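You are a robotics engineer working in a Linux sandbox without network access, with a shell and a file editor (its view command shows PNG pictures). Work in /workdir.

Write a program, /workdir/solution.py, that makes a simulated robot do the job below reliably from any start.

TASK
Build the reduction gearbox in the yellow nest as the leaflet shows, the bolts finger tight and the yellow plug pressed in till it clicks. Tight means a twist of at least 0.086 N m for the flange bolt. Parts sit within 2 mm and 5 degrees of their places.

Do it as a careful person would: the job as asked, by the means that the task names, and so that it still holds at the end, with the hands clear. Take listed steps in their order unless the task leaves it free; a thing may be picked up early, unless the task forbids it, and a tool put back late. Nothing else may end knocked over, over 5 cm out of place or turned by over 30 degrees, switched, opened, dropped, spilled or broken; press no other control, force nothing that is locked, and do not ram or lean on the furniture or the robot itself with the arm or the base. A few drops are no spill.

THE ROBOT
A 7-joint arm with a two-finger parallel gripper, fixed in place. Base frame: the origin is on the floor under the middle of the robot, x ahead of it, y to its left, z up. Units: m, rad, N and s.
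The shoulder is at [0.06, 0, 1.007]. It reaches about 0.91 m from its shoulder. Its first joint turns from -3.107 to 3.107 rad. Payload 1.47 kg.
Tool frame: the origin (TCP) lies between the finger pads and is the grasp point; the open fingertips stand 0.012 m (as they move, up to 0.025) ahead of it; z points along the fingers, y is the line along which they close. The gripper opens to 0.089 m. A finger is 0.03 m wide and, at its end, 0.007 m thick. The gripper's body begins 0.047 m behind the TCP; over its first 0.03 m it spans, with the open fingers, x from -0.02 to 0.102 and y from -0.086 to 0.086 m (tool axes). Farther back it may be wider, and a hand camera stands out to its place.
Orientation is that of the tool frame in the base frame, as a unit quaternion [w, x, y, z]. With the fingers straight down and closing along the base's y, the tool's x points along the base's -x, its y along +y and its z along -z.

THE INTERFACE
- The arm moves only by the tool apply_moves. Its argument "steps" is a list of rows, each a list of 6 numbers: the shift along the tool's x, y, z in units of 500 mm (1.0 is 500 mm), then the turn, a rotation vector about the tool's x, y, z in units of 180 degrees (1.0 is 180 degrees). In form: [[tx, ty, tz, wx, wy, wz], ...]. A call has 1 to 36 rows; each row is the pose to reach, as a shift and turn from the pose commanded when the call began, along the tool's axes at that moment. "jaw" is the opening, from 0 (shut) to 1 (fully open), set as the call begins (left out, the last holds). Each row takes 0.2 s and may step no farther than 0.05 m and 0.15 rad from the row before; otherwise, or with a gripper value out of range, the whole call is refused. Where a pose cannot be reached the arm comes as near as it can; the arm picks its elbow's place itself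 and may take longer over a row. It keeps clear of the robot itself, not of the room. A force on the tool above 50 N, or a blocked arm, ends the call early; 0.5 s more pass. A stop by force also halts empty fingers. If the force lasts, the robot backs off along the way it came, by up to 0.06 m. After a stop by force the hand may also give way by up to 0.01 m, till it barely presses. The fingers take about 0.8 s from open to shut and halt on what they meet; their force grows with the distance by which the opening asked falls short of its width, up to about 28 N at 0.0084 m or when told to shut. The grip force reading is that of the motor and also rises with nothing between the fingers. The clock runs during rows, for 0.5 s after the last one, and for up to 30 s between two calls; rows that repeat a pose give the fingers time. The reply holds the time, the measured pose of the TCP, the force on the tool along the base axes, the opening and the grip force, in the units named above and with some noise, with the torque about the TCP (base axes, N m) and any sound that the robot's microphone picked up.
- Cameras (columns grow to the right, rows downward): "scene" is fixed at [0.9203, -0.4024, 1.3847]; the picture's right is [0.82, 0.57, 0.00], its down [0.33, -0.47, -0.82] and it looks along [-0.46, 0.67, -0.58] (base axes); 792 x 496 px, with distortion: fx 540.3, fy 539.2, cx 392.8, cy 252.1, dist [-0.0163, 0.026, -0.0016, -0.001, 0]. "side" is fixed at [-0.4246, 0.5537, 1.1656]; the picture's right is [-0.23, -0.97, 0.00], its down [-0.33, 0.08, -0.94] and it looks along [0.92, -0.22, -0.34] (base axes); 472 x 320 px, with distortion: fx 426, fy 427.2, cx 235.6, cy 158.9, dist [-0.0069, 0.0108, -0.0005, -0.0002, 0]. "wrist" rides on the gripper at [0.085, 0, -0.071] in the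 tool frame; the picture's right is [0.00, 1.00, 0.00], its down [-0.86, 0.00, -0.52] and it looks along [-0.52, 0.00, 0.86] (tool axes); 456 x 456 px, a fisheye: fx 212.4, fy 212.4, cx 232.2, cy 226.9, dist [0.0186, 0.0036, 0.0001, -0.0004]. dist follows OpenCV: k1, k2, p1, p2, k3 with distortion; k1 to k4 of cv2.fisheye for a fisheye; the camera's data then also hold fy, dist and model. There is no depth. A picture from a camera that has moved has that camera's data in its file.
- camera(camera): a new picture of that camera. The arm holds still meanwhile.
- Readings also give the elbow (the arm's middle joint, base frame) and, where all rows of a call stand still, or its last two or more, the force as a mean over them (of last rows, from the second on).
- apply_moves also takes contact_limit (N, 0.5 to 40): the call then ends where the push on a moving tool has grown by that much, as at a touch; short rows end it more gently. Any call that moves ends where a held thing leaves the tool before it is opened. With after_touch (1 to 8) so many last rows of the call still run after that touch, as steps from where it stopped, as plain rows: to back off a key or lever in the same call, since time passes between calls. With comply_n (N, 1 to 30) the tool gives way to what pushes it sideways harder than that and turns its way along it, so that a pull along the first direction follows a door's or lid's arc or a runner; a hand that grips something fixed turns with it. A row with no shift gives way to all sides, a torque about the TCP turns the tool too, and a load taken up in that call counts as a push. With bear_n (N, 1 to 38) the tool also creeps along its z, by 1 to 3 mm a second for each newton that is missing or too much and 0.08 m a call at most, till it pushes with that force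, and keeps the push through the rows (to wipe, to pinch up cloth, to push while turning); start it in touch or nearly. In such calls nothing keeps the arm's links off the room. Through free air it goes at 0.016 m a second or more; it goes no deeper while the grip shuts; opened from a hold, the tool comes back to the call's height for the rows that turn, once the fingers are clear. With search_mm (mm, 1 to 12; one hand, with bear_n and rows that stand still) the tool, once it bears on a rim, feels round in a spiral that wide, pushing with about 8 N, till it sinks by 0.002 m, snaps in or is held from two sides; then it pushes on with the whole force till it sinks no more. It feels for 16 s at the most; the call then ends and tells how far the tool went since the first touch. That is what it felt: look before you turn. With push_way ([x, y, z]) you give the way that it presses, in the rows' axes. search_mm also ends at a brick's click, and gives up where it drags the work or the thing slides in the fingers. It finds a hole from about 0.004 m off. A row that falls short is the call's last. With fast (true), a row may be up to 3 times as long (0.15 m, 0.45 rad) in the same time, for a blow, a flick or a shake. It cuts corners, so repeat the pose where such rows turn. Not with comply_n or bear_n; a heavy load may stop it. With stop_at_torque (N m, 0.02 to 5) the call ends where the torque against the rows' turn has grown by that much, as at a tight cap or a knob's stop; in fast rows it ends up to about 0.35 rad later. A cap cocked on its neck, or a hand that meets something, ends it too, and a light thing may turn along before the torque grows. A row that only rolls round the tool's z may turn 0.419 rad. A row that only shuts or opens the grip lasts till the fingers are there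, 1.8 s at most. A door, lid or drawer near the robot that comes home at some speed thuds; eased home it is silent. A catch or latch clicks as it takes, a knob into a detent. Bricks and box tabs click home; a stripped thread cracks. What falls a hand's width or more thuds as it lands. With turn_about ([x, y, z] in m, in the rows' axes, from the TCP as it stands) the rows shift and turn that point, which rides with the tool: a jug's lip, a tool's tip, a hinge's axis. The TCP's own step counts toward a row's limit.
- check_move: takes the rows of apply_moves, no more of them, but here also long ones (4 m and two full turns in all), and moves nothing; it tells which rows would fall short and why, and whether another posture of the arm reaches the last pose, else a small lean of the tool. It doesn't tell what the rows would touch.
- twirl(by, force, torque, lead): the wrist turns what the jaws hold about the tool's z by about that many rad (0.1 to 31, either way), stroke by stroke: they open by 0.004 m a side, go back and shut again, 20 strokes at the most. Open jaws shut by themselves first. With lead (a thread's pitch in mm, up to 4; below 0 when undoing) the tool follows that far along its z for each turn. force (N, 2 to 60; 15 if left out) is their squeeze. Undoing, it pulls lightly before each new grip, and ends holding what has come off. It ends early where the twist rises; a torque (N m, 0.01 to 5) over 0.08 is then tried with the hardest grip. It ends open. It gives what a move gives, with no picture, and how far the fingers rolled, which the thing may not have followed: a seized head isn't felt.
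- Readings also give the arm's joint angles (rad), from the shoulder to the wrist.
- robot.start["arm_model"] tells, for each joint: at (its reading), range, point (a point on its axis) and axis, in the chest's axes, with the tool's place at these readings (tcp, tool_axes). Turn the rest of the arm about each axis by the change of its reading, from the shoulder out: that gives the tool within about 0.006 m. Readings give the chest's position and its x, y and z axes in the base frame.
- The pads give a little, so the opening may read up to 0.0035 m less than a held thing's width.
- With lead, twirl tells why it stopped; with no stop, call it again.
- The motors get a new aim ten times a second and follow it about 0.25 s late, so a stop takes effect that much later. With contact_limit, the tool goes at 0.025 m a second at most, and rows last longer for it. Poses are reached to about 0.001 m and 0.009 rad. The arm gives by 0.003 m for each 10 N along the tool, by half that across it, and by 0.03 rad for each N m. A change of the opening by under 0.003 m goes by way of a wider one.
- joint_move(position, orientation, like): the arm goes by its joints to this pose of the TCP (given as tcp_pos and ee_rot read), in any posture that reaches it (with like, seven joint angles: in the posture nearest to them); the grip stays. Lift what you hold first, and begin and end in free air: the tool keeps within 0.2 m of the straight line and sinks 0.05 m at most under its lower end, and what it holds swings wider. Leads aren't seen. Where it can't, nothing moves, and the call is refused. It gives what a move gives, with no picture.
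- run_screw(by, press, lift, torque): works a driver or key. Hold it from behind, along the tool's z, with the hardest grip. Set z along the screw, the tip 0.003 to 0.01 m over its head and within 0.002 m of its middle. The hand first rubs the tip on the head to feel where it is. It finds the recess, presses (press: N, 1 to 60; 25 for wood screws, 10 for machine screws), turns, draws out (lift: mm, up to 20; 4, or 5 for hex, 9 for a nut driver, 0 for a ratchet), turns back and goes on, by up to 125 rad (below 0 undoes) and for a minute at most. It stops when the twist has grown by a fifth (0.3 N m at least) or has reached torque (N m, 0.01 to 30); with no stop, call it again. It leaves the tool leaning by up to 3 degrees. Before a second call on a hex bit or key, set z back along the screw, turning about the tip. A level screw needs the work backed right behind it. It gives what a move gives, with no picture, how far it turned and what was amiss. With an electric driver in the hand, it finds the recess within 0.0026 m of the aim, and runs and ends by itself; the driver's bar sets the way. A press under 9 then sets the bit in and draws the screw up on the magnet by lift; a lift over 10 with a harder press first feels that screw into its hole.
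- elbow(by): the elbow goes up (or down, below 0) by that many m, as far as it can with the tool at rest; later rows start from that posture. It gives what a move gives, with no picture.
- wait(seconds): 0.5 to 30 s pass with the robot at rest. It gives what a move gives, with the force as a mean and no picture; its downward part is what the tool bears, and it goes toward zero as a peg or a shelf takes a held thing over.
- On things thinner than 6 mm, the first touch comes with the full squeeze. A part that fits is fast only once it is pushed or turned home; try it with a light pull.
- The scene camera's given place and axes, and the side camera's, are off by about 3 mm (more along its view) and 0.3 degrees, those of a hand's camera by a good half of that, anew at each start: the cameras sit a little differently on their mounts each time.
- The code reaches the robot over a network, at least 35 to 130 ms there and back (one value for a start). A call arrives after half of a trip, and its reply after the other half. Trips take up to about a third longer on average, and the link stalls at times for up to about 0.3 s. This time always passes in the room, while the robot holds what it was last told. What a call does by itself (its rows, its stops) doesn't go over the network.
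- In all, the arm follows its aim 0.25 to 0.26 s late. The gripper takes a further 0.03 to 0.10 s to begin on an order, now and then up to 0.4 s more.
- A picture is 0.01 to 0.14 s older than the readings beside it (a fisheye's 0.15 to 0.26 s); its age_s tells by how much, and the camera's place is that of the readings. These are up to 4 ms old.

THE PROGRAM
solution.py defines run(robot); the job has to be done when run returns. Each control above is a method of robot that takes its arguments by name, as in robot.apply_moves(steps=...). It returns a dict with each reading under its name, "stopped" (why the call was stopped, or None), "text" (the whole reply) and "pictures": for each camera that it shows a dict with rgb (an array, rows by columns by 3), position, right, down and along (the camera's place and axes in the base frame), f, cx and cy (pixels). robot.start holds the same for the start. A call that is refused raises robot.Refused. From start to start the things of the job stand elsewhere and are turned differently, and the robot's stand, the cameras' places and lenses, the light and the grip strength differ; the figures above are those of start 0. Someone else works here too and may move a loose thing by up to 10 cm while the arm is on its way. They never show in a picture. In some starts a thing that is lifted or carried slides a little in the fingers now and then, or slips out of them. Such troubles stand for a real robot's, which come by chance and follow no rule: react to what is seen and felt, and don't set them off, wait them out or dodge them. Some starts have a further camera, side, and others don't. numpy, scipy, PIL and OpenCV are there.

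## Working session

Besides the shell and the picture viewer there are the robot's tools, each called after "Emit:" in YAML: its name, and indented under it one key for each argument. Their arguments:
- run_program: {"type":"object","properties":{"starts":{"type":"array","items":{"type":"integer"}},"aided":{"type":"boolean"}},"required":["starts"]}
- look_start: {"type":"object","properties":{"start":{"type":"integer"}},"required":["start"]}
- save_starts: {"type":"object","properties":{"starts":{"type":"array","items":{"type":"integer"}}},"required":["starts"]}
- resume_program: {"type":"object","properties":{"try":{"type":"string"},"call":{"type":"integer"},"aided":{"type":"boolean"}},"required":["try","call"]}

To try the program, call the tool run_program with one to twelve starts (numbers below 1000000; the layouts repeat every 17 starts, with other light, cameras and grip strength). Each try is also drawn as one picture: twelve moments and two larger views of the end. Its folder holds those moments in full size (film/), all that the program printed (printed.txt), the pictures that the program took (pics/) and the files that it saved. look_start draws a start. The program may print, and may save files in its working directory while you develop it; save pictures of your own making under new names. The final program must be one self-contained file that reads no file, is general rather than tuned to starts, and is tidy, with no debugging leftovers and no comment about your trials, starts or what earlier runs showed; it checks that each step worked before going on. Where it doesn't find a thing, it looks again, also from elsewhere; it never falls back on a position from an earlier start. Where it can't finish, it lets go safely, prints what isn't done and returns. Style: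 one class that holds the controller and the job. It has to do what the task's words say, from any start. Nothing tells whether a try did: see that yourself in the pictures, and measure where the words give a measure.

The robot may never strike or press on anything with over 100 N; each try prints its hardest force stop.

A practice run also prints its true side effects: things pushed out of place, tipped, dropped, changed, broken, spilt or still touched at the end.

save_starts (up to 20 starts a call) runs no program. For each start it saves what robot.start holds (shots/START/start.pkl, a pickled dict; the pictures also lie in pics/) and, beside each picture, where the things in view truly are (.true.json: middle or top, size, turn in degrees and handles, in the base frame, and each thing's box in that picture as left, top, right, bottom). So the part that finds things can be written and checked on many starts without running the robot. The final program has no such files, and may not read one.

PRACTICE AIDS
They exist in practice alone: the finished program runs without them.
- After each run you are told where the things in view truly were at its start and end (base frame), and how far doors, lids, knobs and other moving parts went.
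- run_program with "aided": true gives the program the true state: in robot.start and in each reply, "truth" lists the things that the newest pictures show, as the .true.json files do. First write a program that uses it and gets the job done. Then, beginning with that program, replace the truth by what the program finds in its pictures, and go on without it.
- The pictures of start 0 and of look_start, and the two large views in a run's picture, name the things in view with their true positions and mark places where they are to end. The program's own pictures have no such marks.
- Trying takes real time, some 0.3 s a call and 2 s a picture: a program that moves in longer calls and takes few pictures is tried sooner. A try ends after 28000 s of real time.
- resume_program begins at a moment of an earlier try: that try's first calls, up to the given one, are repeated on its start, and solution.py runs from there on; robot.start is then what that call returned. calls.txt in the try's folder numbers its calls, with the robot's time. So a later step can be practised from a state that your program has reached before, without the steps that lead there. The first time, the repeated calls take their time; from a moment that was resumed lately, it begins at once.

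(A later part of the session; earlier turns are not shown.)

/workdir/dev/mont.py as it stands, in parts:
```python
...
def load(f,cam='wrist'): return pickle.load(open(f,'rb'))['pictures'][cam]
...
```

```bash
cd /workdir; cat src/a_base.py src/b_parts.py
```

```text
"""Builds the reduction gearbox in the yellow nest.

The wrist camera is taken round the bench, calibrated on the screws and holes of
the fixtures, and the parts are found by matching models of them to its pictures.
Each step of the leaflet is then planned, carried out by feel, and checked by eye
or by touch. After a setback the bench is surveyed anew and the step is repeated.

Lengths are millimetres and poses are 4x4 matrices. Most of the work is done in
the bench frame: its origin is on the table under the middle of the nest, x runs
along the table to the right, y away from the robot and z up.
"""
from contextlib import suppress
from functools import lru_cache, partial
from itertools import product, takewhile
from types import SimpleNamespace

import cv2
import numpy as np
from scipy.ndimage import maximum_filter1d
from scipy.optimize import least_squares
from scipy.spatial.transform import Rotation

UP = np.array([0.0, 0.0, 1.0])

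# ------------------------------------------------------------------ the bench

TABLE_HEIGHT = 730.0
NEST_TOP, PLATE_TOP = 12.0, 21.7
TABLE = (-447, -203, 447, 342)            # rectangles: left, front, right, back
NEST = (-107, -71, 107, 71)
PLATE = (147, -51, 377, 39)
LABEL = (-38, -69, 38, -51)
LEAFLET_WIDTH, LEAFLET_SLOPE, LEAFLET_TOP = 420.0, 1.73, 265.0
POSTS = [(-86.5, 0), (-70, 16), (-70, -16), (68, 46), (68, -46), (85, 30), (85, -30)]
POST_TOP = 29.0
# Screws and holes that serve as calibration marks: x, y, z, radius.
MARKS = np.array(
    [(x, y, NEST_TOP + 0.2, 4.0) for x in (-96, 96) for y in (-60, 60)]
    + [(x, y, PLATE_TOP, 6.5) for x, y in ((177, 19), (247, 19), (167, -31), (212, -31))]
    + [(x, -31, PLATE_TOP, 4.3) for x in (262, 310, 358)])

# ------------------------------------------------------------------- geometry


def pose(position=(0, 0, 0), rotvec=(0, 0, 0)):
    """The pose with this position and rotation vector."""
    matrix = np.eye(4)
    matrix[:3, :3] = cv2.Rodrigues(np.array(rotvec, float))[0]
    matrix[:3, 3] = position
    return matrix


def turned(position, yaw):
    return pose(position, (0, 0, yaw))


def raised(matrix, height):
    return pose((0, 0, height)) @ matrix


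def apply(matrix, points):
    return points @ matrix[:3, :3].T + matrix[:3, 3]


def inverse(matrix):
    return np.linalg.inv(matrix)


def rotvec_of(matrix):
    return Rotation.from_matrix(matrix[:3, :3]).as_rotvec()


def wrap(angle):
    return (angle + np.pi) % (2 * np.pi) - np.pi


def bearing_of(vector):
    return np.arctan2(vector[1], vector[0])


def ring(count):
    """Unit vectors round the z axis."""
    angle = (np.arange(count) + 0.5) * 2 * np.pi / count
    return np.stack([np.cos(angle), np.sin(angle), 0 * angle], 1)


def inside(rectangle, x, y, margin=0.0):
    left, front, right, back = rectangle
    return (x > left - margin) & (x < right + margin) & (y > front - margin) & (y < back + margin)


def support_height(x, y):
    return NEST_TOP * inside(NEST, x, y) + PLATE_TOP * inside(PLATE, x, y)


# ------------------------------------------------------------------- the hand

OPEN = 89.0
PAD = 16.0                                # half the width of a finger
CAMERA_MOUNT = pose((85, 0, -70.6), (0, -0.5433, 0)) @ turned((0, 0, 0), np.pi / 2)


def fingertip(width):
    """How far the fingertips stand ahead of the TCP at this opening."""
    return np.sqrt(55.0 ** 2 - (35.465 - (OPEN - width) / 2) ** 2) - 30.04


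def finger_boxes(width):
    """One finger with its linkage, as boxes x0, x1, y0, y1, z0, z1 in the tool frame."""
    y, z = width / 2, fingertip(width)
    return [(-PAD, PAD, y, y + 7.5, z - 41, z), (-9, 9, y, y + 14.5, z - 45, z - 8),
            (-14, 14, max(y - 2, 0), y + 18, -50, z - 41), (-13, 13, y + 6, y + 31, -60, z - 51),
            (-8, 8, y + 6, y + 42, -70, z - 58), (-8, 8, y + 6, y + 51, -80, z - 65)]


# The hand's body, its camera and the wrist (the halves with y > 0).
BODY_BOXES = [(-24, 31, 0, 52, -75, -47), (-38, 38, 0, 53, -170, -75), (-59, -38, 0, 18, -120, -81),
              (74, 111, 0, 15, -101, -66), (38, 74, 0, 7, -128, -92), (-50, 50, 0, 55, -290, -170)]

# ------------------------------------------------------------------- pictures


def distort(lens, x, y, z):
    """Pixel coordinates of points given in a camera's own frame."""
    k = [float(value) for value in lens["dist"]]
    if lens["model"] == "fisheye":
        radius = np.sqrt(x * x + y * y) + 1e-6
        angle = np.arctan2(radius, z)
        square = angle * angle
        scale = angle * (1 + square * (k[0] + square * (k[1] + square * (k[2] + square * k[3])))) / radius
    else:
        square = (x * x + y * y) / (z * z)
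        scale = (1 + square * (k[0] + square * k[1])) / z
    return x * scale * lens["f"] + lens["cx"], y * scale * lens["fy"] + lens["cy"]


def project(view, points):
    local = (np.asarray(points, np.float32) - view.pose[:3, 3].astype(np.float32)) \
        @ view.pose[:3, :3].astype(np.float32)
    return distort(view.lens, local[..., 0], local[..., 1], local[..., 2])


def sample(image, pixels):
    """The image at these pixel coordinates, zero outside it."""
    u, v = (np.asarray(p, np.float32) for p in pixels)
    values = cv2.remap(image, u.reshape(-1, u.shape[-1]), v.reshape(-1, u.shape[-1]), cv2.INTER_LINEAR)
    return values.reshape(u.shape + image.shape[2:])


def fisheye_rays(lens):
    """The direction of each pixel in the camera's frame."""
    rows, columns = lens["rgb"].shape[:2]
    x, y = np.meshgrid((np.arange(columns) - lens["cx"]) / lens["f"], (np.arange(rows) - lens["cy"]) / lens["fy"])
    radius = np.hypot(x, y) + 1e-9
    angles = np.linspace(0, 1.7, 400)
    radii = (distort(lens, np.sin(angles), 0 * angles, np.cos(angles))[0] - lens["cx"]) / lens["f"]
    angle = np.interp(radius, radii, angles)
    return np.dstack([x / radius * np.sin(angle), y / radius * np.sin(angle), np.cos(angle)]).astype(np.float32)


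def unobstructed(lens, mount, width):
    """Mask of the wrist picture without its dark corners and the hand."""
    rows, columns = lens["rgb"].shape[:2]
    mask = np.zeros((rows, columns), np.uint8)
    cv2.circle(mask, (round(lens["cx"]), round(lens["cy"])), round(1.05 * lens["f"]), 1, -1)
    camera = SimpleNamespace(lens=lens, pose=mount)
    for x0, x1, y0, y1, z0, z1 in finger_boxes(width) + BODY_BOXES[:1]:
        for side in (-1, 1):
            corners = [(x, side * y, z) for x in (x0, x1) for y in np.linspace(y0, y1, 3) for z in (z0, z1)]
            outline = cv2.convexHull(np.stack(project(camera, corners), 1))
            cv2.fillConvexPoly(mask, np.round(outline).astype(np.int32), 0)
    mask[round(lens["cy"] + 0.6 * lens["f"]):] = 0
    return cv2.erode(mask, np.ones((5, 5)), borderValue=0)


def edge_field(rgb, mask):
    """Edges as (cos, sin) of twice their normal's angle, scaled to about 1 on their crest."""
    smooth = cv2.GaussianBlur(rgb.astype(np.float32), (0, 0), 0.6)
    dx, dy = cv2.Scharr(smooth, -1, 1, 0) / 32, cv2.Scharr(smooth, -1, 0, 1) / 32
    xx, yy, xy = (dx * dx).mean(2), (dy * dy).mean(2), (dx * dy).mean(2)
    strength = np.sqrt(xx + yy)
    scale = mask / ((strength + 1e-3) * (cv2.dilate(strength, np.ones((3, 3))) + 3.0))
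    return np.dstack([(xx - yy) * scale, 2 * xy * scale, mask]).astype(np.float32)


def make_view(picture, tool, width, mount, rays):
    mask = unobstructed(picture, mount, width)
    return SimpleNamespace(lens=picture, tool=tool, pose=tool @ mount, rays=rays, mask=mask,
                           edges=edge_field(picture["rgb"], mask), cues=None)


def edge_normals(view, points, tangents):
    """What edge_field holds where the picture has an edge along these tangents."""
    (u0, v0), (u1, v1) = project(view, points - 0.5 * tangents), project(view, points + 0.5 * tangents)
    angle = 2 * np.arctan2(u1 - u0, v0 - v1)
    return np.stack([np.cos(angle), np.sin(angle)], -1)


def edge_response(view, points, normals):
    return (sample(view.edges, project(view, points))[..., :2] * normals).sum(-1)


# ---------------------------------------------------------------- calibration


def find_nest(picture):
    """Rough pose of the bench frame in the base frame from one picture, or None."""
    step = 4.0
    x, y = np.meshgrid(np.arange(-900, 1000, step), np.arange(-950, 950, step))
    camera = SimpleNamespace(lens=picture, pose=np.eye(4))
    camera.pose[:3] = np.column_stack([picture[key] for key in ("right", "down", "along", "position")])
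    camera.pose[:3, 3] *= 1000
    points = np.dstack([x, y, 0 * x + TABLE_HEIGHT + NEST_TOP])
    sight = points - camera.pose[:3, 3]
    ahead = sight @ camera.pose[:3, 2] > 0.45 * np.linalg.norm(sight, axis=2)
    red, green, blue = np.moveaxis(sample(picture["rgb"], project(camera, points)) * ahead[..., None] * 1.0, 2, 0)
    table = (green > 1.12 * red) & (green > 1.02 * blue) & (green > 30)
    yellow = ((red > 1.9 * blue) & (green > 1.6 * blue) & (red > 0.95 * green) & (red > 60)).astype(np.uint8)
    yellow = cv2.morphologyEx(yellow, cv2.MORPH_OPEN, np.ones((3, 3)))
    best, best_misfit = None, 110.0
    for contour in cv2.findContours(yellow, cv2.RETR_EXTERNAL, cv2.CHAIN_APPROX_SIMPLE)[0]:
        (column, row), (length, depth), angle = cv2.minAreaRect(contour)
        if length < depth:
            length, depth, angle = depth, length, angle + 90
        border = cv2.drawContours(np.zeros_like(yellow), [contour], -1, 1, 15)
        cv2.drawContours(border, [contour], -1, 0, -1)
        misfit = abs(length * step - 2 * NEST[2]) + abs(depth * step - 2 * NEST[3]) \
            + 100 * (1 - table[border > 0].mean())
        if misfit < best_misfit:
            frame = turned((x[0, 0] + column * step, y[0, 0] + row * step, TABLE_HEIGHT), np.radians(angle))
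            best = frame if frame[:2, 1] @ frame[:2, 3] > 0 else frame @ turned((0, 0, 0), np.pi)
            best_misfit = misfit
    return best


def circle_response(view, centre, radius, span, step):
    """How well a level circle shows on a grid of places round the centre; None if out of sight."""
    around = ring(20)
    points = centre + radius * around
    sight = view.pose[:3, 3] - centre
    if sample(view.edges, project(view, points))[:, 2].min() < 1 or np.linalg.norm(sight) > 1.6 * sight[2]:
        return None
    shifts = np.arange(-span, span + 1e-6, step)
    grid = np.dstack([*np.meshgrid(shifts, shifts), np.zeros((len(shifts),) * 2)])
    normals = edge_normals(view, points, np.cross(UP, around))
    return grid, edge_response(view, points + grid[:, :, None], normals).mean(-1)


def match_marks(views):
    """The shift and turn of the bench frame, up to 3 cm and 6 degrees, that best meets the marks."""
    span, shifts = 54, np.arange(-30, 31)
    maps = np.zeros((len(MARKS), 2 * span + 1, 2 * span + 1), np.float32)
    for view in views:
        for index, mark in enumerate(MARKS):
            found = circle_response(view, mark[:3], mark[3], span, 1.0)
            if found is not None:
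                maps[index] += cv2.GaussianBlur(cv2.dilate(found[1].clip(0) ** 2, np.ones((5, 5))), (0, 0), 1.5)
    x, y = np.meshgrid(shifts, shifts)
    trials = []
    for yaw in np.radians(np.arange(-6, 6.1, 0.5)):
        moved = apply(turned((0, 0, 0), yaw), MARKS[:, :3]) - MARKS[:, :3] + span
        total = sum(sample(grid, (x + dx, y + dy)) for grid, (dx, dy, _) in zip(maps, moved))
        peak = total.argmax()
        trials.append((total.flat[peak], x.flat[peak], y.flat[peak], yaw))
    _, dx, dy, yaw = max(trials)
    return turned((dx, dy, 0), yaw)


def calibrate(views, mount):
    """Solves for the bench frame (within the views' frame) and the camera's mount.

    Returns both and the number of sightings of marks that agree with them.
    """
    frame, agreeing = match_marks(views), 0

    def cameras(x):
        return [SimpleNamespace(lens=view.lens, edges=view.edges, pose=view.tool @ mount @ pose(x[3:6], x[6:] / 200))
                for view in views]

    def marks(x):
        return apply(frame @ turned((x[0], x[1], 0), x[2] / 200), MARKS[:, :3])

    def residuals(x):
        seen, places = cameras(x), marks(x)
        errors = [np.array(project(seen[i], places[j]), float) - pixel for i, j, pixel in sightings]
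        return np.concatenate(errors + [x[3:] / 20])

    x = np.zeros(9)
    for span, step in ((6.0, 0.4), (2.0, 0.15), (1.2, 0.1)):
        sightings = []
        for i, camera in enumerate(cameras(x)):
            for j, place in enumerate(marks(x)):
                found = circle_response(camera, place, MARKS[j, 3], span, step)
                if found is not None and found[1].max() > 0.45:
                    weight = (found[1] - 0.9 * found[1].max()).clip(0)
                    shift = (found[0] * weight[..., None]).sum((0, 1)) / weight.sum()
                    sightings.append((i, j, np.array(project(camera, place + shift), float)))
        if len(sightings) < 8:
            return frame, mount, 0
        solution = least_squares(lambda d: residuals(x + d - 1), np.ones(9), loss="cauchy",
                                 f_scale=step * 2, diff_step=0.02)
        x = x + solution.x - 1
        agreeing = int((np.linalg.norm(solution.fun[:-6].reshape(-1, 2), axis=1) < 0.7).sum())
    return frame @ turned((x[0], x[1], 0), x[2] / 200), mount @ pose(x[3:6], x[6:] / 200), agreeing


# ------------------------------------------------------------------ the parts

STEEL, BLACK, BRASS, YELLOW, RED, SHADE, HOLE = range(7)
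BOLT_HOLES = [(-70, 0), (68, 30), (68, -30)]
DOWEL_HOLES = [(18, 40), (-30, -36)]


def lathe(*sections):
    """A round part from sections (radius, from, to, colour); later ones show on earlier ones."""
    return [(0, 0, *section) for section in sections]


def posts(places, *section):
    return [(x, y, *section) for x, y in places]


def shell(inset, *section):
    """The pear-shaped outline that case and cover share."""
    return [(x, 0, min(34.0, 34 + 0.24 * x) - inset, *section) for x in np.linspace(-37.5, 37.5, 9)]


# Every part is a union of upright cylinders (x, y, radius, from, to, colour) standing on z = 0.
SHAPES = {kind: np.array(cylinders, np.float32) for kind, cylinders in {
    "case": shell(0, 0, 26, STEEL) + posts(BOLT_HOLES, 10, 0, 26, STEEL) + posts(DOWEL_HOLES, 9.8, 0, 26, STEEL)
    + shell(5.5, 25, 26, SHADE) + posts(BOLT_HOLES, 3.8, 25, 26, HOLE) + posts(DOWEL_HOLES, 5.8, 25, 26, HOLE),
    "cover": shell(0.7, 0, 43, STEEL) + posts(BOLT_HOLES, 9.5, 0, 54, STEEL) + posts(DOWEL_HOLES, 9.8, 0, 12.4, STEEL)
    + posts([(x, 0) for x in np.linspace(-37.5, 37.5, 9)], 19.4, 43, 54, STEEL)
    + posts(BOLT_HOLES, 4.2, 53, 54, HOLE) + posts([(-37.5, 0), (37.5, 0)], 7, 53, 54, HOLE)
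    + lathe((8.8, 53, 54, HOLE)) + posts(DOWEL_HOLES, 5.8, 11.4, 12.4, HOLE),
    "bearing": lathe((14, 0, 11.4, STEEL), (12.1, 0, 11.4, RED), (7.8, 0, 11.4, SHADE), (5.7, 0, 11.4, HOLE)),
    "gear": lathe((24.4, 0, 11.5, STEEL), (7.5, 0, 11.5, HOLE)),
    "spacer": lathe((10.6, 0, 18, BRASS), (7.3, 0, 18, HOLE)),
    "dowel": lathe((5.6, 0.6, 21.2, BLACK)),
    "plug": lathe((9, 0, 6, YELLOW), (12.6, 6, 16, YELLOW), (10, 15, 16, BRASS)),
    "bolt": lathe((3.8, 0, 60.5, BRASS), (8.9, 60.5, 62, BRASS), (6.4, 62, 71, BRASS)),
    "layshaft": lathe((5.7, 0.5, 11, STEEL), (8.3, 11, 32, STEEL), (12.8, 15, 28, STEEL), (7.5, 32, 45, STEEL),
                      (5.2, 45, 57, STEEL)),
    "input shaft": lathe((5.7, 0.5, 11, STEEL), (8.4, 11, 46, STEEL), (12.8, 31, 43, STEEL), (5.7, 46, 70.5, STEEL),
                         (5.1, 70.5, 87.5, BLACK)),
    "drive shaft": lathe((5.7, 0.5, 12, STEEL), (10.5, 12, 14, STEEL), (7.5, 14, 45, STEEL), (5.6, 45, 71, STEEL),
                         (5.2, 71, 87.5, BLACK)),
}.items()}
COUNTS = {kind: {"bearing": 6, "gear": 2, "dowel": 2, "bolt": 3}.get(kind, 1) for kind in SHAPES}
CASTINGS = ("case", "cover")
# How a part rests on its side: the height of its foot's middle and the slope of its axis. The layshaft
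# may lie level or tipped; taken to lie halfway, it stays up when stood on its foot from either.
ON_ITS_SIDE = {"bearing": (14, 0), "spacer": (10.5, 0), "dowel": (6, 0), "plug": (12.5, 0), "bolt": (3.8, 0.078),
               "layshaft": (14.5, -0.1), "input shaft": (11.5, 0), "drive shaft": (11.4, -0.07)}


def length_of(kind):
    return float(SHAPES[kind][:, 4].max())


def radius_of(kind):
    return float((np.hypot(*SHAPES[kind][:, :2].T) + SHAPES[kind][:, 2]).max())


def extent_of(kind):
    return max(radius_of(kind), length_of(kind) / 2)


def on_its_side(kind):
    """The pose of a part that lies at the origin with its top toward x."""
    height, slope = ON_ITS_SIDE[kind]
    return pose((-length_of(kind) / 2, 0, height), (0, np.pi / 2 - slope, 0))


def part(kind, place):
    """A part at a pose that has its origin at the part's foot and z along its axis."""
    return SimpleNamespace(kind=kind, pose=place, shape=SHAPES[kind], centre=apply(place, UP * length_of(kind) / 2),
                           tilt=np.arccos(np.clip(place[2, 2], -1, 1)))


def moved(thing, motion):
    return part(thing.kind, motion @ thing.pose)


def coincide(thing, other):
    return thing.kind == other.kind and np.linalg.norm(thing.centre - other.centre) < 8


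def apart_from(things, *left_out):
    return [thing for thing in things if all(thing is not other for other in left_out)]


def cast(shape, origin, directions):
    """How far each ray goes before it meets the shape (inf if never), and which cylinder it meets."""
    x, y, radius, bottom, top = shape[:, :5].T
    ox, oy = origin[0] - x, origin[1] - y
    dx, dy, dz = directions.T[..., None] + 1e-7
    a, b = dx * dx + dy * dy, dx * ox + dy * oy
    square = b * b - a * (ox * ox + oy * oy - radius * radius)
    root = np.sqrt(square.clip(0))
    low, high = (bottom - origin[2]) / dz, (top - origin[2]) / dz
    enter = np.maximum((-b - root) / a, np.minimum(low, high))
    leave = np.minimum((root - b) / a, np.maximum(low, high))
    enter = np.where((square > 0) & (enter < leave) & (enter > 0), enter - 1e-3 * np.arange(len(x)), np.inf)
    return enter.min(1), enter.argmin(1)


def distance_to(thing, origin, directions):
    return cast(thing.shape, apply(inverse(thing.pose), origin), directions @ thing.pose[:3, :3])


def silhouette(view, thing, limit=np.inf):
    """At most about limit of the pixels that show the thing.

    Returns their rows, columns, points and colours, and how many pixels each stands for.
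    """
    x, y, radius, bottom, top = thing.shape[:, :5].T
    box = [(a, b, c) for a in np.linspace((x - radius).min(), (x + radius).max(), 3)
           for b in np.linspace((y - radius).min(), (y + radius).max(), 3)
           for c in np.linspace(bottom.min(), top.max(), 3)]
    u, v = project(view, apply(thing.pose, np.array(box)))
    left, right = np.clip([u.min() - 1, u.max() + 2], 0, view.mask.shape[1]).astype(int)
    upper, lower = np.clip([v.min() - 1, v.max() + 2], 0, view.mask.shape[0]).astype(int)
    stride = int(np.sqrt((right - left) * (lower - upper) / limit)) + 1
    rows, columns = np.mgrid[upper:lower:stride, left:right:stride].reshape(2, -1)
    directions = view.rays[rows, columns] @ view.pose[:3, :3].T.astype(np.float32)
    distance, index = distance_to(thing, view.pose[:3, 3], directions)
    hit = np.isfinite(distance)
    points = view.pose[:3, 3] + directions[hit] * distance[hit, None]
    return rows[hit], columns[hit], points, thing.shape[index[hit], 5].astype(int), stride * stride
```

```bash
cd /workdir; cat src/e_planning.py; cat dev/hook_drop.py; cat dev/drops.py; cat src/z_shim.py | head -105
```

```text
# --------------------------------------------------------------- the leaflet


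def step(name, kind, place, foot, tips, span=0, slack=0.0, spins=72, force=8):
    """One step of the leaflet: the part's foot goes to this place and height in the case.

    tips is how far above its foot the fingertips have to stay, span the opening at which they
    can press on its top, slack how far short of its seat they may have to let go of it, spins
    in how many ways it may be turned, and force how hard it is pushed home.
    """
    return SimpleNamespace(name=name, kind=kind, seat=pose((*place, foot)), tips=tips, span=span, slack=slack,
                           spins=spins, force=force)


INPUT, MIDDLE, DRIVE = (-37.5, 0), (0, 0), (37.5, 0)
STEPS = [step("the case", "case", MIDDLE, 0, 3, span=54),
         *[step("a lower bearing", "bearing", place, 14, 8, slack=6.0, spins=2) for place in (INPUT, MIDDLE, DRIVE)],
         step("the drive shaft", "drive shaft", DRIVE, 14, 22),
         step("the drive shaft's gear", "gear", DRIVE, 29, 6, span=22),
         step("the spacer", "spacer", DRIVE, 41, 5, span=17),
         step("the layshaft", "layshaft", MIDDLE, 14, 30),
         step("the layshaft's gear", "gear", MIDDLE, 45, 3, span=22),
         step("the input shaft", "input shaft", INPUT, 14, 46),
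         *[step("an upper bearing", "bearing", place, foot, 3, span=18)
           for place, foot in ((DRIVE, 59), (MIDDLE, 59), (INPUT, 60))],
         *[step("a dowel", "dowel", place, 14, 14) for place in DOWEL_HOLES],
         step("the cover", "cover", MIDDLE, 26, 14),
         *[step("a bolt", "bolt", place, 25.2, 57) for place in BOLT_HOLES],
         step("the plug", "plug", MIDDLE, 74, 8, force=16)]

# ------------------------------------------------------------ planning a move

MAX_LEAN = np.radians(66)
LEANS = np.radians([0, *(sign * angle for sign in (1, -1)
                         for angle in (10, *range(20, 66, 5), 80, 90, 100, 115, 125, 135, 145))])
# In a tight spot the hand takes a lying part off centre (mm) and tipped about the part's axis (rad).
SKEWS = sorted(product((0, 3.5, -3.5, 6, -6), (0, 0.15, -0.15, 0.3, -0.3)),
               key=lambda skew: abs(skew[0]) + 16 * abs(skew[1]))
# Where the pads bear on a casting (x, y, z) and how wide it is there, the best first.
CASTING_GRIPS = {"case": [(18, 7.7, 18, 83.5), (18, 7.7, 23, 83.5)], "cover": [(12, 0, 34, 67), (20, 0, 34, 67)]}
REVERSIBLE = ("bearing", "gear", "spacer", "dowel")
ROOM_WORTH = np.array([-np.inf, 0, 5, 7.5, 9])


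def round_holds(kind, lean):
    """Holds on a round part at one lean of the tool to its axis; see holds_on."""
    length = length_of(kind)
    level = np.arange(0.5, length + 0.2)
    _, _, radius, bottom, top, _ = SHAPES[kind].T
    profile = (radius * ((level[:, None] >= bottom - 0.2) & (level[:, None] <= top + 0.2))).max(1)
    chord = np.array([0, -0.5, 0.5, -0.85, 0.85])[:, None]
    east, up = (grid.ravel() for grid in np.meshgrid(np.arange(-18, 18.1, 1.5),
                                                     np.arange(-14, length + 14, 1 if length < 30 else 2)))
    sideways, upward = chord * profile - east[:, None, None], level - up[:, None, None]
    across = upward * np.sin(lean) - sideways * np.cos(lean)
    behind = upward * np.cos(lean) + sideways * np.sin(lean)
    half = (profile * np.sqrt(1 - chord ** 2) * ((abs(across) < PAD + 1.5) & (behind > -1.5))).max((1, 2))
    touched = (abs(across[:, 0]) < PAD - 1.5) & (abs(behind[:, 0] - 20) < 20) & (profile > half[:, None] - 0.35)
    contact = touched.sum(1)
    offset = (across[:, 0] * touched).sum(1) / contact.clip(1)
    height = (level * touched).sum(1) / contact.clip(1)
    quality = contact.clip(0, 10) - 0.25 * abs(offset) - 0.04 * abs(height - 0.65 * length)
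    usable = (contact >= 3) & ((behind * (abs(across) < 42)).max((1, 2)) < 66)
    variant = np.round(offset / (3 if abs(np.sin(2 * lean)) < 0.1 else 8))
    return np.column_stack([0 * up + lean, 0 * up, variant, east, 0 * up, up, 2 * half, contact, quality])[usable]


@lru_cache(None)
def holds_on(kind):
    """The ways to hold a part, in its own frame.

    Each has the fingertips' pose, the width held, the length of the contact and a quality.
    Holds of one family differ only a little.
    """
    if kind in CASTINGS:
        table = np.array([(lean, spin, rank, *(grip[:3] + 8 * facing(spin, lean)[:3, 2]), grip[3], 10, 10 - rank)
                          for rank, grip in enumerate(CASTING_GRIPS[kind])
                          for lean in LEANS[abs(LEANS) < 0.75] for spin in (0, np.pi)])
    else:
        table = np.vstack([round_holds(kind, lean) for lean in LEANS])
    lean, spin, _, _, _, _, width, contact, quality = table.T
    tips = np.tile(np.eye(4), (len(table), 1, 1))
    tips[:, :3, :3], tips[:, :3, 3] = Rotation.from_euler("ZY", np.c_[spin, np.pi + lean]).as_matrix(), table[:, 3:6]
    family = np.unique(table[:, :3], axis=0, return_inverse=True)[1].ravel()
    return SimpleNamespace(tips=tips, width=width, contact=contact, quality=quality, family=family)


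def ranked_holds(kind, ends, least_contact):
    """The best hold of each family that keeps the fingertips above the floor at both ends of a move."""
    holds = holds_on(kind)
    worth = np.where(holds.contact >= least_contact, holds.quality, -np.inf)
    for places, floor in ends:
        up, base = places[:2, 2, :3].T, places[:2, 2, 3]
        lean = np.arccos((-holds.tips[:, :3, 2] @ up).clip(-1, 1))
        lowest = base + holds.tips[:, :3, 3] @ up - PAD * abs(holds.tips[:, :3, 0] @ up) \
            - (holds.width[:, None] / 2 + 12) * abs(holds.tips[:, :3, 1] @ up)
        lean = np.where((lowest > floor - 0.01) & (lean < MAX_LEAN), lean, np.inf).min(1)
        worth = worth - 1.0 * (lean > 0.05) - 3 * lean
    order = np.argsort(-worth)[:np.isfinite(worth).sum()]
    widest = 0 if kind in CASTINGS else 2 * radius_of(kind) + 5
    for index in order[np.sort(np.unique(holds.family[order], return_index=True)[1])]:
        width = round(holds.width[index])
        yield SimpleNamespace(tool=holds.tips[index] @ pose((0, 0, -fingertip(width))), width=width, worth=worth[index],
                              approach=min(max(width + 10, widest), OPEN), release=min(max(width + 7, widest), OPEN))


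def end_for_end(kind, place):
    return place @ pose((0, 0, length_of(kind)), (0, np.pi, 0))


def spun(place, count):
    return np.array([place @ turned((0, 0, 0), 2 * np.pi * index / count) for index in range(count)])


def alike(kind, place, count=72):
    """The poses in which the part looks the same as at this one and has its y axis level."""
    if kind in CASTINGS:
        return place[None]
    if abs(place[2, 2]) > 0.95:
        return spun(place, count)
    places = spun(place @ turned((0, 0, 0), bearing_of(place[2])), 2)
    return np.array([*places, *(end_for_end(kind, other) for other in places if kind in REVERSIBLE)])


def best_place(site, relief, places, tool, widths, slack=0.0):
    """Of these poses of a part, the one that suits the hand best, and its worth; None if none will do."""
    tools = places @ tool
    span = shoulder_to_wrist(site.arm, tools)
    strain = np.maximum(stretch(site.arm, tools), stretch(site.arm, raised(tools, 100)) - 4) - REACH
    able = (tools[:, 2, 2] < -np.cos(MAX_LEAN)) & (np.hypot(*span[:, :2].T) > 230) & (strain < 13)
    if not able.any():
        return None
    places, tools, span = places[able], tools[able], span[able]
    twist = wrap(bearing_of(span.T) - bearing_of(tools[:, :2, 1].T) - np.pi / 2)
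    worth = ROOM_WORTH[room(relief, raised(tools, slack), hand_points(*widths))] \
        - 0.5 * abs(twist) - (abs(twist) > 2.3) - 0.6 * strain[able].clip(0)
    misses = sum(np.linalg.norm((tools - failed)[:, :2] * (40, 40, 40, 1), axis=(1, 2)) < 20 for failed in site.failed)
    worth -= np.where(misses < 2, 4 * misses, np.inf)
    while np.isfinite(worth.max()):
        index = worth.argmax()
        if posture(site.arm, tools[index])[1]:
            return places[index], worth[index]
        worth[(abs(wrap(twist - twist[index])) < 0.15) & (np.linalg.norm(span - span[index], axis=1) < 150)] = -np.inf
    return None


def covers(upper, lower):
    """Whether one thing rests on the other or hangs over it."""
    if upper.centre[2] <= lower.centre[2] or np.linalg.norm(upper.centre - lower.centre) > 130:
        return False
    above = lower.centre + 1e5 * UP
    sight = apply(lower.pose, body_points(lower.kind)) - above
    distance = np.linalg.norm(sight, axis=1)
    return (distance_to(upper, above, sight / distance[:, None])[0] < distance - 3).any()


def plan(site, thing, others, targets, tips=1.5, slack=0.0, least_contact=3, skew=(0, 0)):
    """The best way to pick the thing up and hold it at one of the target poses, or None."""
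    if not len(targets) or any(covers(other, thing) for other in others):
        return None
    relief, starts = with_things(site.relief, others, LOOSE_HEADROOM), alike(thing.kind, thing.pose)
    starts = pose(skew[0] * starts[0, :3, 1]) @ starts @ turned((0, 0, 0), skew[1])
    foot = apply(targets[0], body_points(thing.kind))[:, 2].min() if targets[0, 2, 2] < 0.95 else targets[0, 2, 3]
    ground, best = thing.centre[2] + min(sunk(site.relief[:1], [np.eye(4)], [thing.centre])[0, 0], 0), None
    for hold in ranked_holds(thing.kind, [(starts, ground + 1.5), (targets, foot + tips)], least_contact):
        if best and best.pick_worth > hold.worth + ROOM_WORTH[-1] - 1.5:
            break
        start = best_place(site, relief, starts, hold.tool, (hold.approach, hold.width))
        target = start and best_place(site, relief, targets, hold.tool, (hold.release, hold.width), slack)
        if target and (not best or hold.worth + start[1] + target[1] / 2 > best.worth):
            best = SimpleNamespace(thing=thing, hold=hold, start=start[0], target=target[0],
                                   pick_worth=hold.worth + start[1], worth=hold.worth + start[1] + target[1] / 2)
    return best


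def plan_step(site, thing, others, todo, seat):
    """A move that takes the thing straight to its seat. Of lying parts, only bolts go that way."""
    if thing.tilt > 0.3 and thing.kind != "bolt":
        return None
    move = plan(site, thing, others, alike(thing.kind, seat, todo.spins), todo.tips, todo.slack)
    if move and abs(move.hold.tool[2, 2]) < 0.999:
        move = plan(site, thing, others, alike(thing.kind, seat, todo.spins), todo.tips, todo.slack, least_contact=6)
    return move


def elbow_room(site, things):
    """For each cell of the relief, how far it is from anything on the table and from the table's edge."""
    bare = (with_things(site.relief[:1], things, (0,))[0] < 1) & inside(TABLE, *AREA_GRID, -15)
    return cv2.distanceTransform(bare.astype(np.uint8), cv2.DIST_L2, 5)


def free_spots(site, things, thing, radius):
    """Roomy places on the table within easy reach, the best first."""
    x, y, spare = (grid[::10, ::10] for grid in np.broadcast_arrays(*AREA_GRID, elbow_room(site, things) - radius))
    away = np.hypot(x - site.arm.shoulder[0], y - site.arm.shoulder[1])
    worth = spare.clip(None, 45) - 0.02 * (np.hypot(x, y) + np.hypot(x - thing.centre[0], y - thing.centre[1])
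                                           + 2 * abs(away - 460))
    worth[(spare < 12) | (away < 320) | (away > 660)] = -np.inf
    spots = []
    while len(spots) < 8 and np.isfinite(worth.max()):
        spots.append(np.array([x.flat[worth.argmax()], y.flat[worth.argmax()], 0.0]))
        worth[np.hypot(x - spots[-1][0], y - spots[-1][1]) < 50] = -np.inf
    return spots


def standing_at(spots):
    return np.array([place for spot in spots for place in spun(pose(spot), 36)])


def plan_parking(site, thing, others, obstacles):
    """A move that stands the thing on a free spot, or else lays it so that it can be stood up next."""
    spots = free_spots(site, others + [thing] * int(thing.tilt < 0.3), thing, radius_of(thing.kind))
    move = plan(site, thing, obstacles, standing_at(spots[:2])) or plan(site, thing, obstacles, standing_at(spots[2:]))
    if move or thing.tilt < 0.3 or thing.kind not in ON_ITS_SIDE:
        return move
    lying = [part(thing.kind, turned(spot, bearing_of(site.arm.shoulder - spot) + yaw) @ on_its_side(thing.kind))
             for spot in free_spots(site, others, thing, extent_of(thing.kind)) for yaw in (0, -0.6, 0.6, -1.2, 1.2)]
    sequels = filter(None, (plan(site, laid, others, standing_at([laid.centre * (1, 1, 0)])) for laid in lying))
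    sequels = sorted(sequels, key=lambda sequel: -sequel.worth)
    moves = (plan(site, thing, obstacles, alike(thing.kind, sequel.thing.pose), skew=skew)
             for skew, sequel in [*product(SKEWS[:1], sequels), *product(SKEWS[1:], sequels[:1])])
    return next(filter(None, moves), None)


def slides(site, thing, others, obstacles):
    """The ways to slide a thing over the bench, those that end most in the open first.

    Each is a frame on the ground at the thing's rear, with x along the way, and the way's length.
    """
    cramp, ground = -elbow_room(site, others).clip(0, 50), with_things(site.relief[:1], obstacles, (0,))
    body, lengths, found = apply(thing.pose, body_points(thing.kind)), np.arange(0, 161, 10), []
    for heading in np.radians(range(0, 360, 15)):
        frame = turned((*thing.centre[:2], support_height(*thing.centre[:2])), heading)
        along, across, _ = apply(inverse(frame), body).T
        rear = (along.min(), across[along < along.min() + 2].mean(), 0)
        shifts = [pose(length * frame[:3, 0]) for length in lengths]
        depth, tightness = sunk(ground, shifts, body)[0], sunk(cramp[None], shifts, body * (1, 1, 0))[0]
        found += [(tight + 0.05 * length + 0.5 * abs(rear[1]), frame @ pose(rear), length)
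                  for length, tight, deepest in zip(lengths, tightness, np.maximum.accumulate(depth))
                  if length % 40 == 0 and tight < tightness[0] - 3 and deepest < depth[0] + 3]
    return [way[1:] for way in sorted(found, key=lambda way: way[0])]


def pushers(lean):
    """Poses of the shut hand just behind the origin, to push along x with a finger's back or with both edges."""
    return np.array([pose((-PAD - 6, aside, 2 + PAD * np.sin(lean))) @ facing(heading, sign * lean)
                     @ pose((0, 0, -fingertip(0)))
                     for heading, reach in ((np.pi / 2, 12), (-np.pi / 2, 12), (0, 4), (np.pi, 4))
                     for aside in sorted(range(-reach, reach + 1, 2), key=abs) for sign in (1, -1)])


def plan_shove(site, thing, others):
    """The poses between which the shut fingers slide a thing out into the open, or None.

    Small parts in its way are pushed along.
    """
    large = [other for other in others if extent_of(other.kind) > 25]
    relief, crowded = (with_things(site.relief, things, LOOSE_HEADROOM) for things in (large, others + [thing]))
    for (frame, length), lean in product(slides(site, thing, others, large), (0, 0.1, 0.2, 0.35)):
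        tools = frame @ pushers(lean)
        for shift in np.linspace(0, length + 7, length // 6):
            tools = tools[room(relief, pose(shift * frame[:3, 0]) @ tools, hand_points(0)) > 0]
        found = best_place(site, crowded, tools, np.eye(4), (0,))
        if found:
            return found[0], pose((length + 7) * frame[:3, 0]) @ found[0]
    return None


def plan_clearing(site, thing, others):
    """A move that takes the nearest neighbour away from a thing, or None."""
    near = sorted(others, key=lambda other: np.linalg.norm(other.centre - thing.centre))
    near = takewhile(lambda other: np.linalg.norm(other.centre - thing.centre) < 80 + extent_of(thing.kind), near)
    ring = [moved(thing, pose((x, y, 0))) for x, y in product((-80, 0, 80), repeat=2)]
    moves = (plan_parking(site, other, apart_from(others, other) + ring, apart_from(others, other) + [thing])
             for other in near)
    return next(filter(None, moves), None)


def in_the_way(site, move, others):
    """Those of the other things that hinder a move."""
    tools, empty = np.array([move.start, move.target]) @ move.hold.tool, np.full_like(site.relief, -100)
    points = hand_points(move.hold.approach, move.hold.width)
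    return [other for other in others if covers(other, move.thing)
            or room(with_things(empty, [other], LOOSE_HEADROOM), tools, points).min() < 2]


def next_move(site, loose, todo, seat):
    """The move to make next for a step of the leaflet, and whether it is the one to the seat.

    The nest is cleared first. A part that can't go straight to its seat is stood on a free
    spot, and things that hinder it are put aside.
    """
    def parking(thing):
        others = apart_from(loose, thing)
        return plan_parking(site, thing, others, others)

    def making_way(move):
        return next(filter(None, map(parking, in_the_way(site, move, apart_from(loose, move.thing)))), None)

    wanted = sorted((thing for thing in loose if thing.kind == todo.kind),
                    key=lambda thing: np.linalg.norm(thing.centre - site.arm.shoulder))
    moves = list(filter(None, (plan_step(site, thing, apart_from(loose, thing), todo, seat) for thing in wanted)))
    on_nest = [thing for thing in apart_from(loose, *(move.thing for move in moves)) if inside(NEST, *thing.centre[:2])]
    move = next(filter(None, map(parking, sorted(on_nest, key=lambda thing: -thing.centre[2]))), None)
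    if move:
        return move, False
    if moves:
        return max(moves, key=lambda move: (inside(NEST, *move.thing.centre[:2]), move.worth)), True
    for thing in wanted:
        unhindered = plan_step(site, thing, [], todo, seat)
        move = unhindered and making_way(unhindered) or parking(thing)
        if not move:
            unhindered = plan_parking(site, thing, apart_from(loose, thing), [])
            move = unhindered and making_way(unhindered)
        if move:
            return move, False
    return None, False
def hook(robot):
    class B(Dev):
        def insert(self,todo,spin):
            if todo.kind!='case' and id(todo) not in seen and rng.random()<{'bearing':.55,'bolt':.3}.get(todo.kind,.5):
                seen.add(id(todo)); target=self.case@spin; goal=target@self.held.hold.tool
                d=self.tool[:2,3]-goal[:2,3]; d=d/np.linalg.norm(d)*rng.uniform(3,45)+rng.normal(0,2,2); sh=pose((*d,0))
                depth=sunk(self.site.relief[-1:],[sh@target],body_points(todo.kind))[0,0]
                self.travel(sh@raised(goal,max(depth,0))); _log('DROP',todo.name,len(self.built),d)
                self.set_jaw(min(self.width+12,OPEN)); name,self.held=todo.kind,None; self.set_jaw(0)
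                raise RuntimeError(f'the {name} was let go')
            seen.add(id(todo)); return super().insert(todo,spin)
    b=B(robot); seen=set(); rng=np.random.default_rng(int(robot.start['pictures']['scene']['rgb'].sum())); b.build()
import re,sys,glob
f=glob.glob(f'/workdir/runs/{sys.argv[1]}')[0]+'/log.txt'; L=open(f).read().split('\n'); pic=0; on=False; out=[]; lastfound=None; cur=[]
for n,l in enumerate(L):
    s=re.sub(' +',' ',l).strip().replace('[ ','[')
    m=re.match(r'pic(\d+)$',s)
    if m: pic=int(m.group(1))
    if s.startswith('found'):
        x,y=[float(v) for v in re.search(r'\[(.*?)\]',s).group(1).split()][:2]
        if abs(x)<125 and abs(y)<85: cur.append(re.sub(r'\.\d* ',' ',s[6:s.index(']')]+' ')+s[s.index(']')+1:s.index(' a',s.index(']'))])
        continue
    if s.startswith('> fit_part') and n and L[n-1].strip().startswith('found') or s.startswith('> fit_part') and cur:
        if on: out.append(f'{n} P{pic} '+('; '.join(cur) or '-'))
        cur=[]
    if s.startswith('DROP') or s.startswith('!!'): on=True
    if s.startswith('DROP'): out.append(f'{n} '+s)
    elif s.startswith('!!') and not L[n-1].strip().startswith('!!') and 'let go' not in s: out.append(' '+s[:50])
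    elif on and s.startswith('> pick'):
        out.append(' pick '+re.sub(r'\.\d*','',re.match(r'> pick \[(.*?tilt\d+)',s).group(1))+re.sub(r'\.\d*','',s[s.index(' ->'):s.index(' worth')]))
    elif on and s.startswith('> feel_top'): out.append(' feel')
    elif on and s.startswith('= '): out[-1]+=' '+s
a,b=(int(sys.argv[2]),int(sys.argv[3])) if len(sys.argv)>2 else (0,99)
print('\n'.join(out[a:b]))

# ---- dev shim
import pickle, time, traceback, functools, os
SKIP_TWIRL = os.path.exists('/workdir/dev/SKIP_TWIRL')
np.set_printoptions(suppress=True, precision=1, linewidth=200)
_NAMES={'lower reducer case':'case','reducer cover':'cover','sealed ball bearing':'bearing','splined input shaft':'input shaft','short layshaft':'layshaft','plain drive shaft':'drive shaft','reducer gear':'gear','brass spacer tube':'spacer','black dowel':'dowel'}
_LOG = None
_S = SimpleNamespace(depth=0, calls=0, pics=0, truth=[])
def _log(*a):
    global _LOG
    if _LOG is None: _LOG = open('log.txt', 'w')
    print(' ' * _S.depth + ' '.join(str(x) for x in a), file=_LOG, flush=True)
def _pose(M):
    sw, h = swing_and_heading(M)
    return f"{M[:3,3]} h{np.degrees(h):.0f} lean{np.degrees(np.linalg.norm(sw)):.0f}"
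def _thing(t):
    if t is None: return 'None'
    s = f"{t.kind}{t.pose[:3,3]} tilt{np.degrees(t.tilt):.0f}"
    if hasattr(t, 'edges'): s += f" c{t.colour:.2f} e{t.edges:.2f} a{t.area:.0f}"
    return s
def _arg(a):
    if isinstance(a, np.ndarray) and a.shape == (4, 4): return _pose(a) if a[2,2] < 0 else str(a[:3,3])
    if isinstance(a, partial): return a.func.__name__
    if hasattr(a, 'hold'): return f"[{_thing(a.thing)} w{a.hold.width} tool {_pose(a.start@a.hold.tool)} -> {_pose(a.target@a.hold.tool)} worth {a.worth:.1f} roll{np.degrees(np.arcsin((a.start@a.hold.tool)[2,1])):.0f} off{np.linalg.norm(part(a.thing.kind,a.start).centre-a.thing.centre):.0f}]"
    if hasattr(a, 'seat'): return a.name
    if hasattr(a, 'kind'): return _thing(a)
    if hasattr(a, 'lens'): return f'pic{getattr(a,"n","")}'
    if isinstance(a, list): return f'list{len(a)}'
    if isinstance(a, (float, np.floating)): return f'{a:.2f}'
    return str(a)

class Dev(GearboxBuilder):
    def call(self, control, aim=None, **k):
        name = getattr(control, '__name__', '?')
        try:
            return super().call(control, aim, **k)
        finally:
            r = self.reading; _S.calls += 1
            kk = {a: (len(b) if a == 'steps' else round(b, 2) if isinstance(b, float) else b) for a, b in k.items() if a not in ('push_way', 'position', 'orientation', 'like')}
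            err = (self.tool - aim)[:3, 3] if aim is not None else ''
            F = np.array(r['wrist_force']) @ self.bench[:3, :3]
            extra = [l for l in r['text'].split('\n') if not l.startswith(('clock', 'tcp_pos', 'ee_rot', 'wrist_force', 'ft_torque', 'width', 'gripper_force', 'joint angles', 'elbow', 'chest', 'joints allow', 'stops so far'))]
            _log(f". {r['clock']:.0f} {'jump' if 'position' in k else ''}{kk} {_pose(self.tool)} err{err} w{self.width:.1f} F{F} j{np.round(r['joint angles'],1)}", ' | '.join(extra)[:300])
    def snapshot(self):
        self.follow([self.aim] * 2)
        reply = self.robot.camera(camera="wrist"); picture = reply["pictures"]["wrist"]
        _S.pics += 1; _S.calls += 1; _S.truth = reply.get('truth', [])
        view = make_view(picture, self.tool, self.width, self.mount, self.rays); view.n = _S.pics
        lens = {a: b for a, b in picture.items() if a != 'rgb'}
        os.makedirs('views', exist_ok=True)
        cv2.imwrite(f'views/{_S.pics}.png', np.ascontiguousarray(picture['rgb'][..., ::-1]))
        pickle.dump(dict(lens=lens, tool=self.tool, width=self.width, mount=self.mount, bench=self.bench, stand=self.stand, truth=_S.truth, case=self.case,
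                         loose=[(t.kind, t.pose) for t in self.loose], built=[(t.kind, t.pose) for t in self.built]), open(f'views/{_S.pics}.pkl', 'wb'))
        _log(f'pic{_S.pics}')
        return view
    def tighten(self, hole):
        if not SKIP_TWIRL: super().tighten(hole)
    def versus(self, thing):
        c = [apply(inverse(self.bench), np.array(t['centre']) * 1e3) - thing.centre for t in _S.truth if _NAMES.get(t['name']) == thing.kind]
        return min(c, key=np.linalg.norm) if c else None
    def sight(self, view, thing):
        seen = super().sight(view, thing)
        _log('sight', _thing(thing), '=>', _thing(seen), 'true-seen', self.versus(seen or thing))
        return seen
    def measure_case(self, view):
        super().measure_case(view)
        _log('case', self.case[:3, 3], f'{np.degrees(rotvec_of(self.case)[2]):.2f}', 'true-seen', self.versus(self.built[0]), 'last', self.built[-1].kind, self.versus(self.built[-1]))
    def survey(self, views):
        super().survey(views)
        for t in self.loose: _log('found', _thing(t))
        pickle.dump(dict(start={a: b for a, b in self.robot.start.items() if a != 'pictures'}, bench=self.bench, stand=self.stand, mount=self.mount, loose=[(t.kind, t.pose) for t in self.loose], built=[(t.kind, t.pose) for t in self.built]), open(f'survey{_S.pics}.pkl', 'wb'))

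_fit = fit
def fit(*a, **k):
    r = _fit(*a, **k)
    if len(a[0]) == 1 and traceback.extract_stack(limit=2)[0].name != 'identify': _log('fit', traceback.extract_stack(limit=2)[0].name, _thing(r))
    return r

def _traced(name):
    f = getattr(Dev, name)
    def g(self, *a, **k):
        _log(f'> {name}', *map(_arg, a)); _S.depth += 1
        try:
            r = f(self, *a, **k)
            if r is not None and name != 'tour': _log('=', _arg(r))
            return r
        except RuntimeError as e:
            _log('!!', e); raise
        finally: _S.depth -= 1
    setattr(Dev, name, g)
for _n in 'tour shove pick let_go set_down insert feel_top fit_part check_seated tighten free_hand leave find_bench'.split(): _traced(_n)

class _Wrap:
    def __init__(self, robot, start): self._r, self.start = robot, start
    def __getattr__(self, n): return getattr(self._r, n)

def run(robot):
    if os.path.exists('/workdir/dev/hook.py'):
        try: exec(open('/workdir/dev/hook.py').read(), globals()); return hook(robot)
        except Exception: print(traceback.format_exc()[-900:]); return
    b = Dev(robot)
    try: b.build()
    except SystemExit: print('stopped before twirl')
    except Exception: traceback.print_exc(file=_LOG); print(traceback.format_exc()[-700:])
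    print(f"clock {b.reading['clock']:.0f} calls {_S.calls} pics {_S.pics} cpu {time.process_time():.0f}")
```

```bash
cd /workdir; grep -n "def sunk" -A16 src/d_arm.py; grep -n "def with_things" -A22 src/d_arm.py; grep -n "def facing" -A5 src/d_arm.py; grep -n "HEADROOM =" src/d_arm.py; grep -n "def bare_relief" -A16 src/d_arm.py; cat build.sh; nproc; python3 - <<'E'
import pickle,glob
f=sorted(glob.glob('/workdir/runs/031*start6/views/40.pkl'))
d=pickle.load(open(f[0],'rb')); print(d['truth'][3:6])
E
```

```text
136:def sunk(levels, frames, points):
137-    """For each level of a relief and each frame, how deep the frame's points lie under the surface."""
138-    frames = np.asarray(frames, np.float32)
139-    x, y, z = np.moveaxis(frames[:, :3, :3] @ np.asarray(points, np.float32).T + frames[:, :3, 3:], 1, 0)
140-    rows, columns = levels.shape[1:]
141-    cells = (y - AREA[1] + 0.5).astype(np.int32).clip(0, rows - 1) * columns \
142-        + (x - AREA[0] + 0.5).astype(np.int32).clip(0, columns - 1)
143-    return np.array([(level.ravel()[cells] - z).max(1) for level in levels])
144-
145-
146-def room(relief, frames, points):
147-    """For each frame, how many of the margins round things its points stay out of."""
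148-    return (sunk(relief[1:-1], frames, points) <= 0).sum(0)
149-
150-
151-@lru_cache(None)
152-def hand_points(*widths):
116:def with_things(relief, things, headroom):
117-    """A copy of the relief with these things on it."""
118-    relief = relief.copy()
119-    for thing in things:
120-        if not hasattr(thing, "patch"):
121-            span = int(np.hypot(radius_of(thing.kind), length_of(thing.kind) / 2)) + MARGINS[-1] + 2
122-            east, north = np.round(thing.centre[:2]).astype(int) - AREA[:2]
123-            cells = np.s_[max(north - span, 0):north + span, max(east - span, 0):east + span]
124-            x, y = np.broadcast_arrays(AREA_GRID[0][:, cells[1]], AREA_GRID[1][cells[0]])
125-            above = np.array([*thing.centre[:2], 1e5])
126-            sight = np.column_stack([x.ravel(), y.ravel(), 0 * x.ravel()]) - above
127-            sight /= np.linalg.norm(sight, axis=1, keepdims=True)
128-            tops = above[2] + sight[:, 2] * distance_to(thing, above, sight)[0]
129-            thing.patch = cells, widened(tops.clip(-100).reshape(x.shape).astype(np.float32), 0 * np.array(MARGINS))
130-        cells, patch = thing.patch
131-        for level, extra in enumerate(headroom):
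132-            np.maximum(relief[level][cells], patch[level] + extra, out=relief[level][cells])
133-    return relief
134-
135-
136-def sunk(levels, frames, points):
137-    """For each level of a relief and each frame, how deep the frame's points lie under the surface."""
138-    frames = np.asarray(frames, np.float32)
10:def facing(heading, lean=0.0):
11-    """The tool pointing down with its camera looking along the heading; a lean lifts the camera's side."""
12-    return turned((0, 0, 0), heading) @ pose(rotvec=(0, np.pi + lean, 0))
13-
14-
15-def swing_and_heading(tool):
94:FIXED_HEADROOM = (0, 1.5, 1.5, 1.5, 1.5, 16)
95:LOOSE_HEADROOM = (0, 2, 4, 6, 10, 16)
103:def bare_relief(stand):
104-    """The relief of the bench with its fixtures, the leaflet, the wall and the benches beside it."""
105-    x, y = AREA_GRID
106-    heights = support_height(x, y).astype(np.float32)
107-    leaflet = inside(stand, x, y) * ((y - stand[1]) * LEAFLET_SLOPE + 5).clip(0, LEAFLET_TOP)
108-    for other in (leaflet, 60 * (abs(x) > TABLE[2] + 80), 400 * (abs(x) > TABLE[2] + 195)):
109-        np.maximum(heights, other, out=heights, casting="unsafe")
110-    for east, north in POSTS:
111-        heights[np.hypot(x - east, y - north) < 7] = POST_TOP
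112-    walls = np.array([2000 * (y > TABLE[3] - margin) for margin in WALL_MARGINS], np.float32)
113-    return np.maximum(widened(heights, FIXED_HEADROOM), walls)
114-
115-
116-def with_things(relief, things, headroom):
117-    """A copy of the relief with these things on it."""
118-    relief = relief.copy()
119-    for thing in things:
#!/bin/sh
# build.sh [dev]: joins the parts into solution.py
cd /workdir; cat src/[a-y]_*.py > dev/gb.py
if [ "$1" = dev ]; then cat dev/gb.py src/z_shim.py > solution.py; elif [ "$1" = final ]; then cp dev/gb.py solution.py; fi
2
[{'name': 'sealed ball bearing', 'centre': [0.539, -0.043, 0.736], 'size': [0.028, 0.028, 0.012], 'yaw': -99.0, 'tilt': 0, 'foot_top_z': [0.73, 0.742]}, {'name': 'sealed ball bearing', 'centre': [0.482, 0.063, 0.736], 'size': [0.028, 0.028, 0.012], 'yaw': 160.0, 'tilt': 0, 'foot_top_z': [0.73, 0.742]}, {'name': 'sealed ball bearing', 'centre': [0.533, 0.313, 0.736], 'size': [0.028, 0.028, 0.012], 'yaw': 43.0, 'tilt': 0, 'foot_top_z': [0.73, 0.742]}]
```

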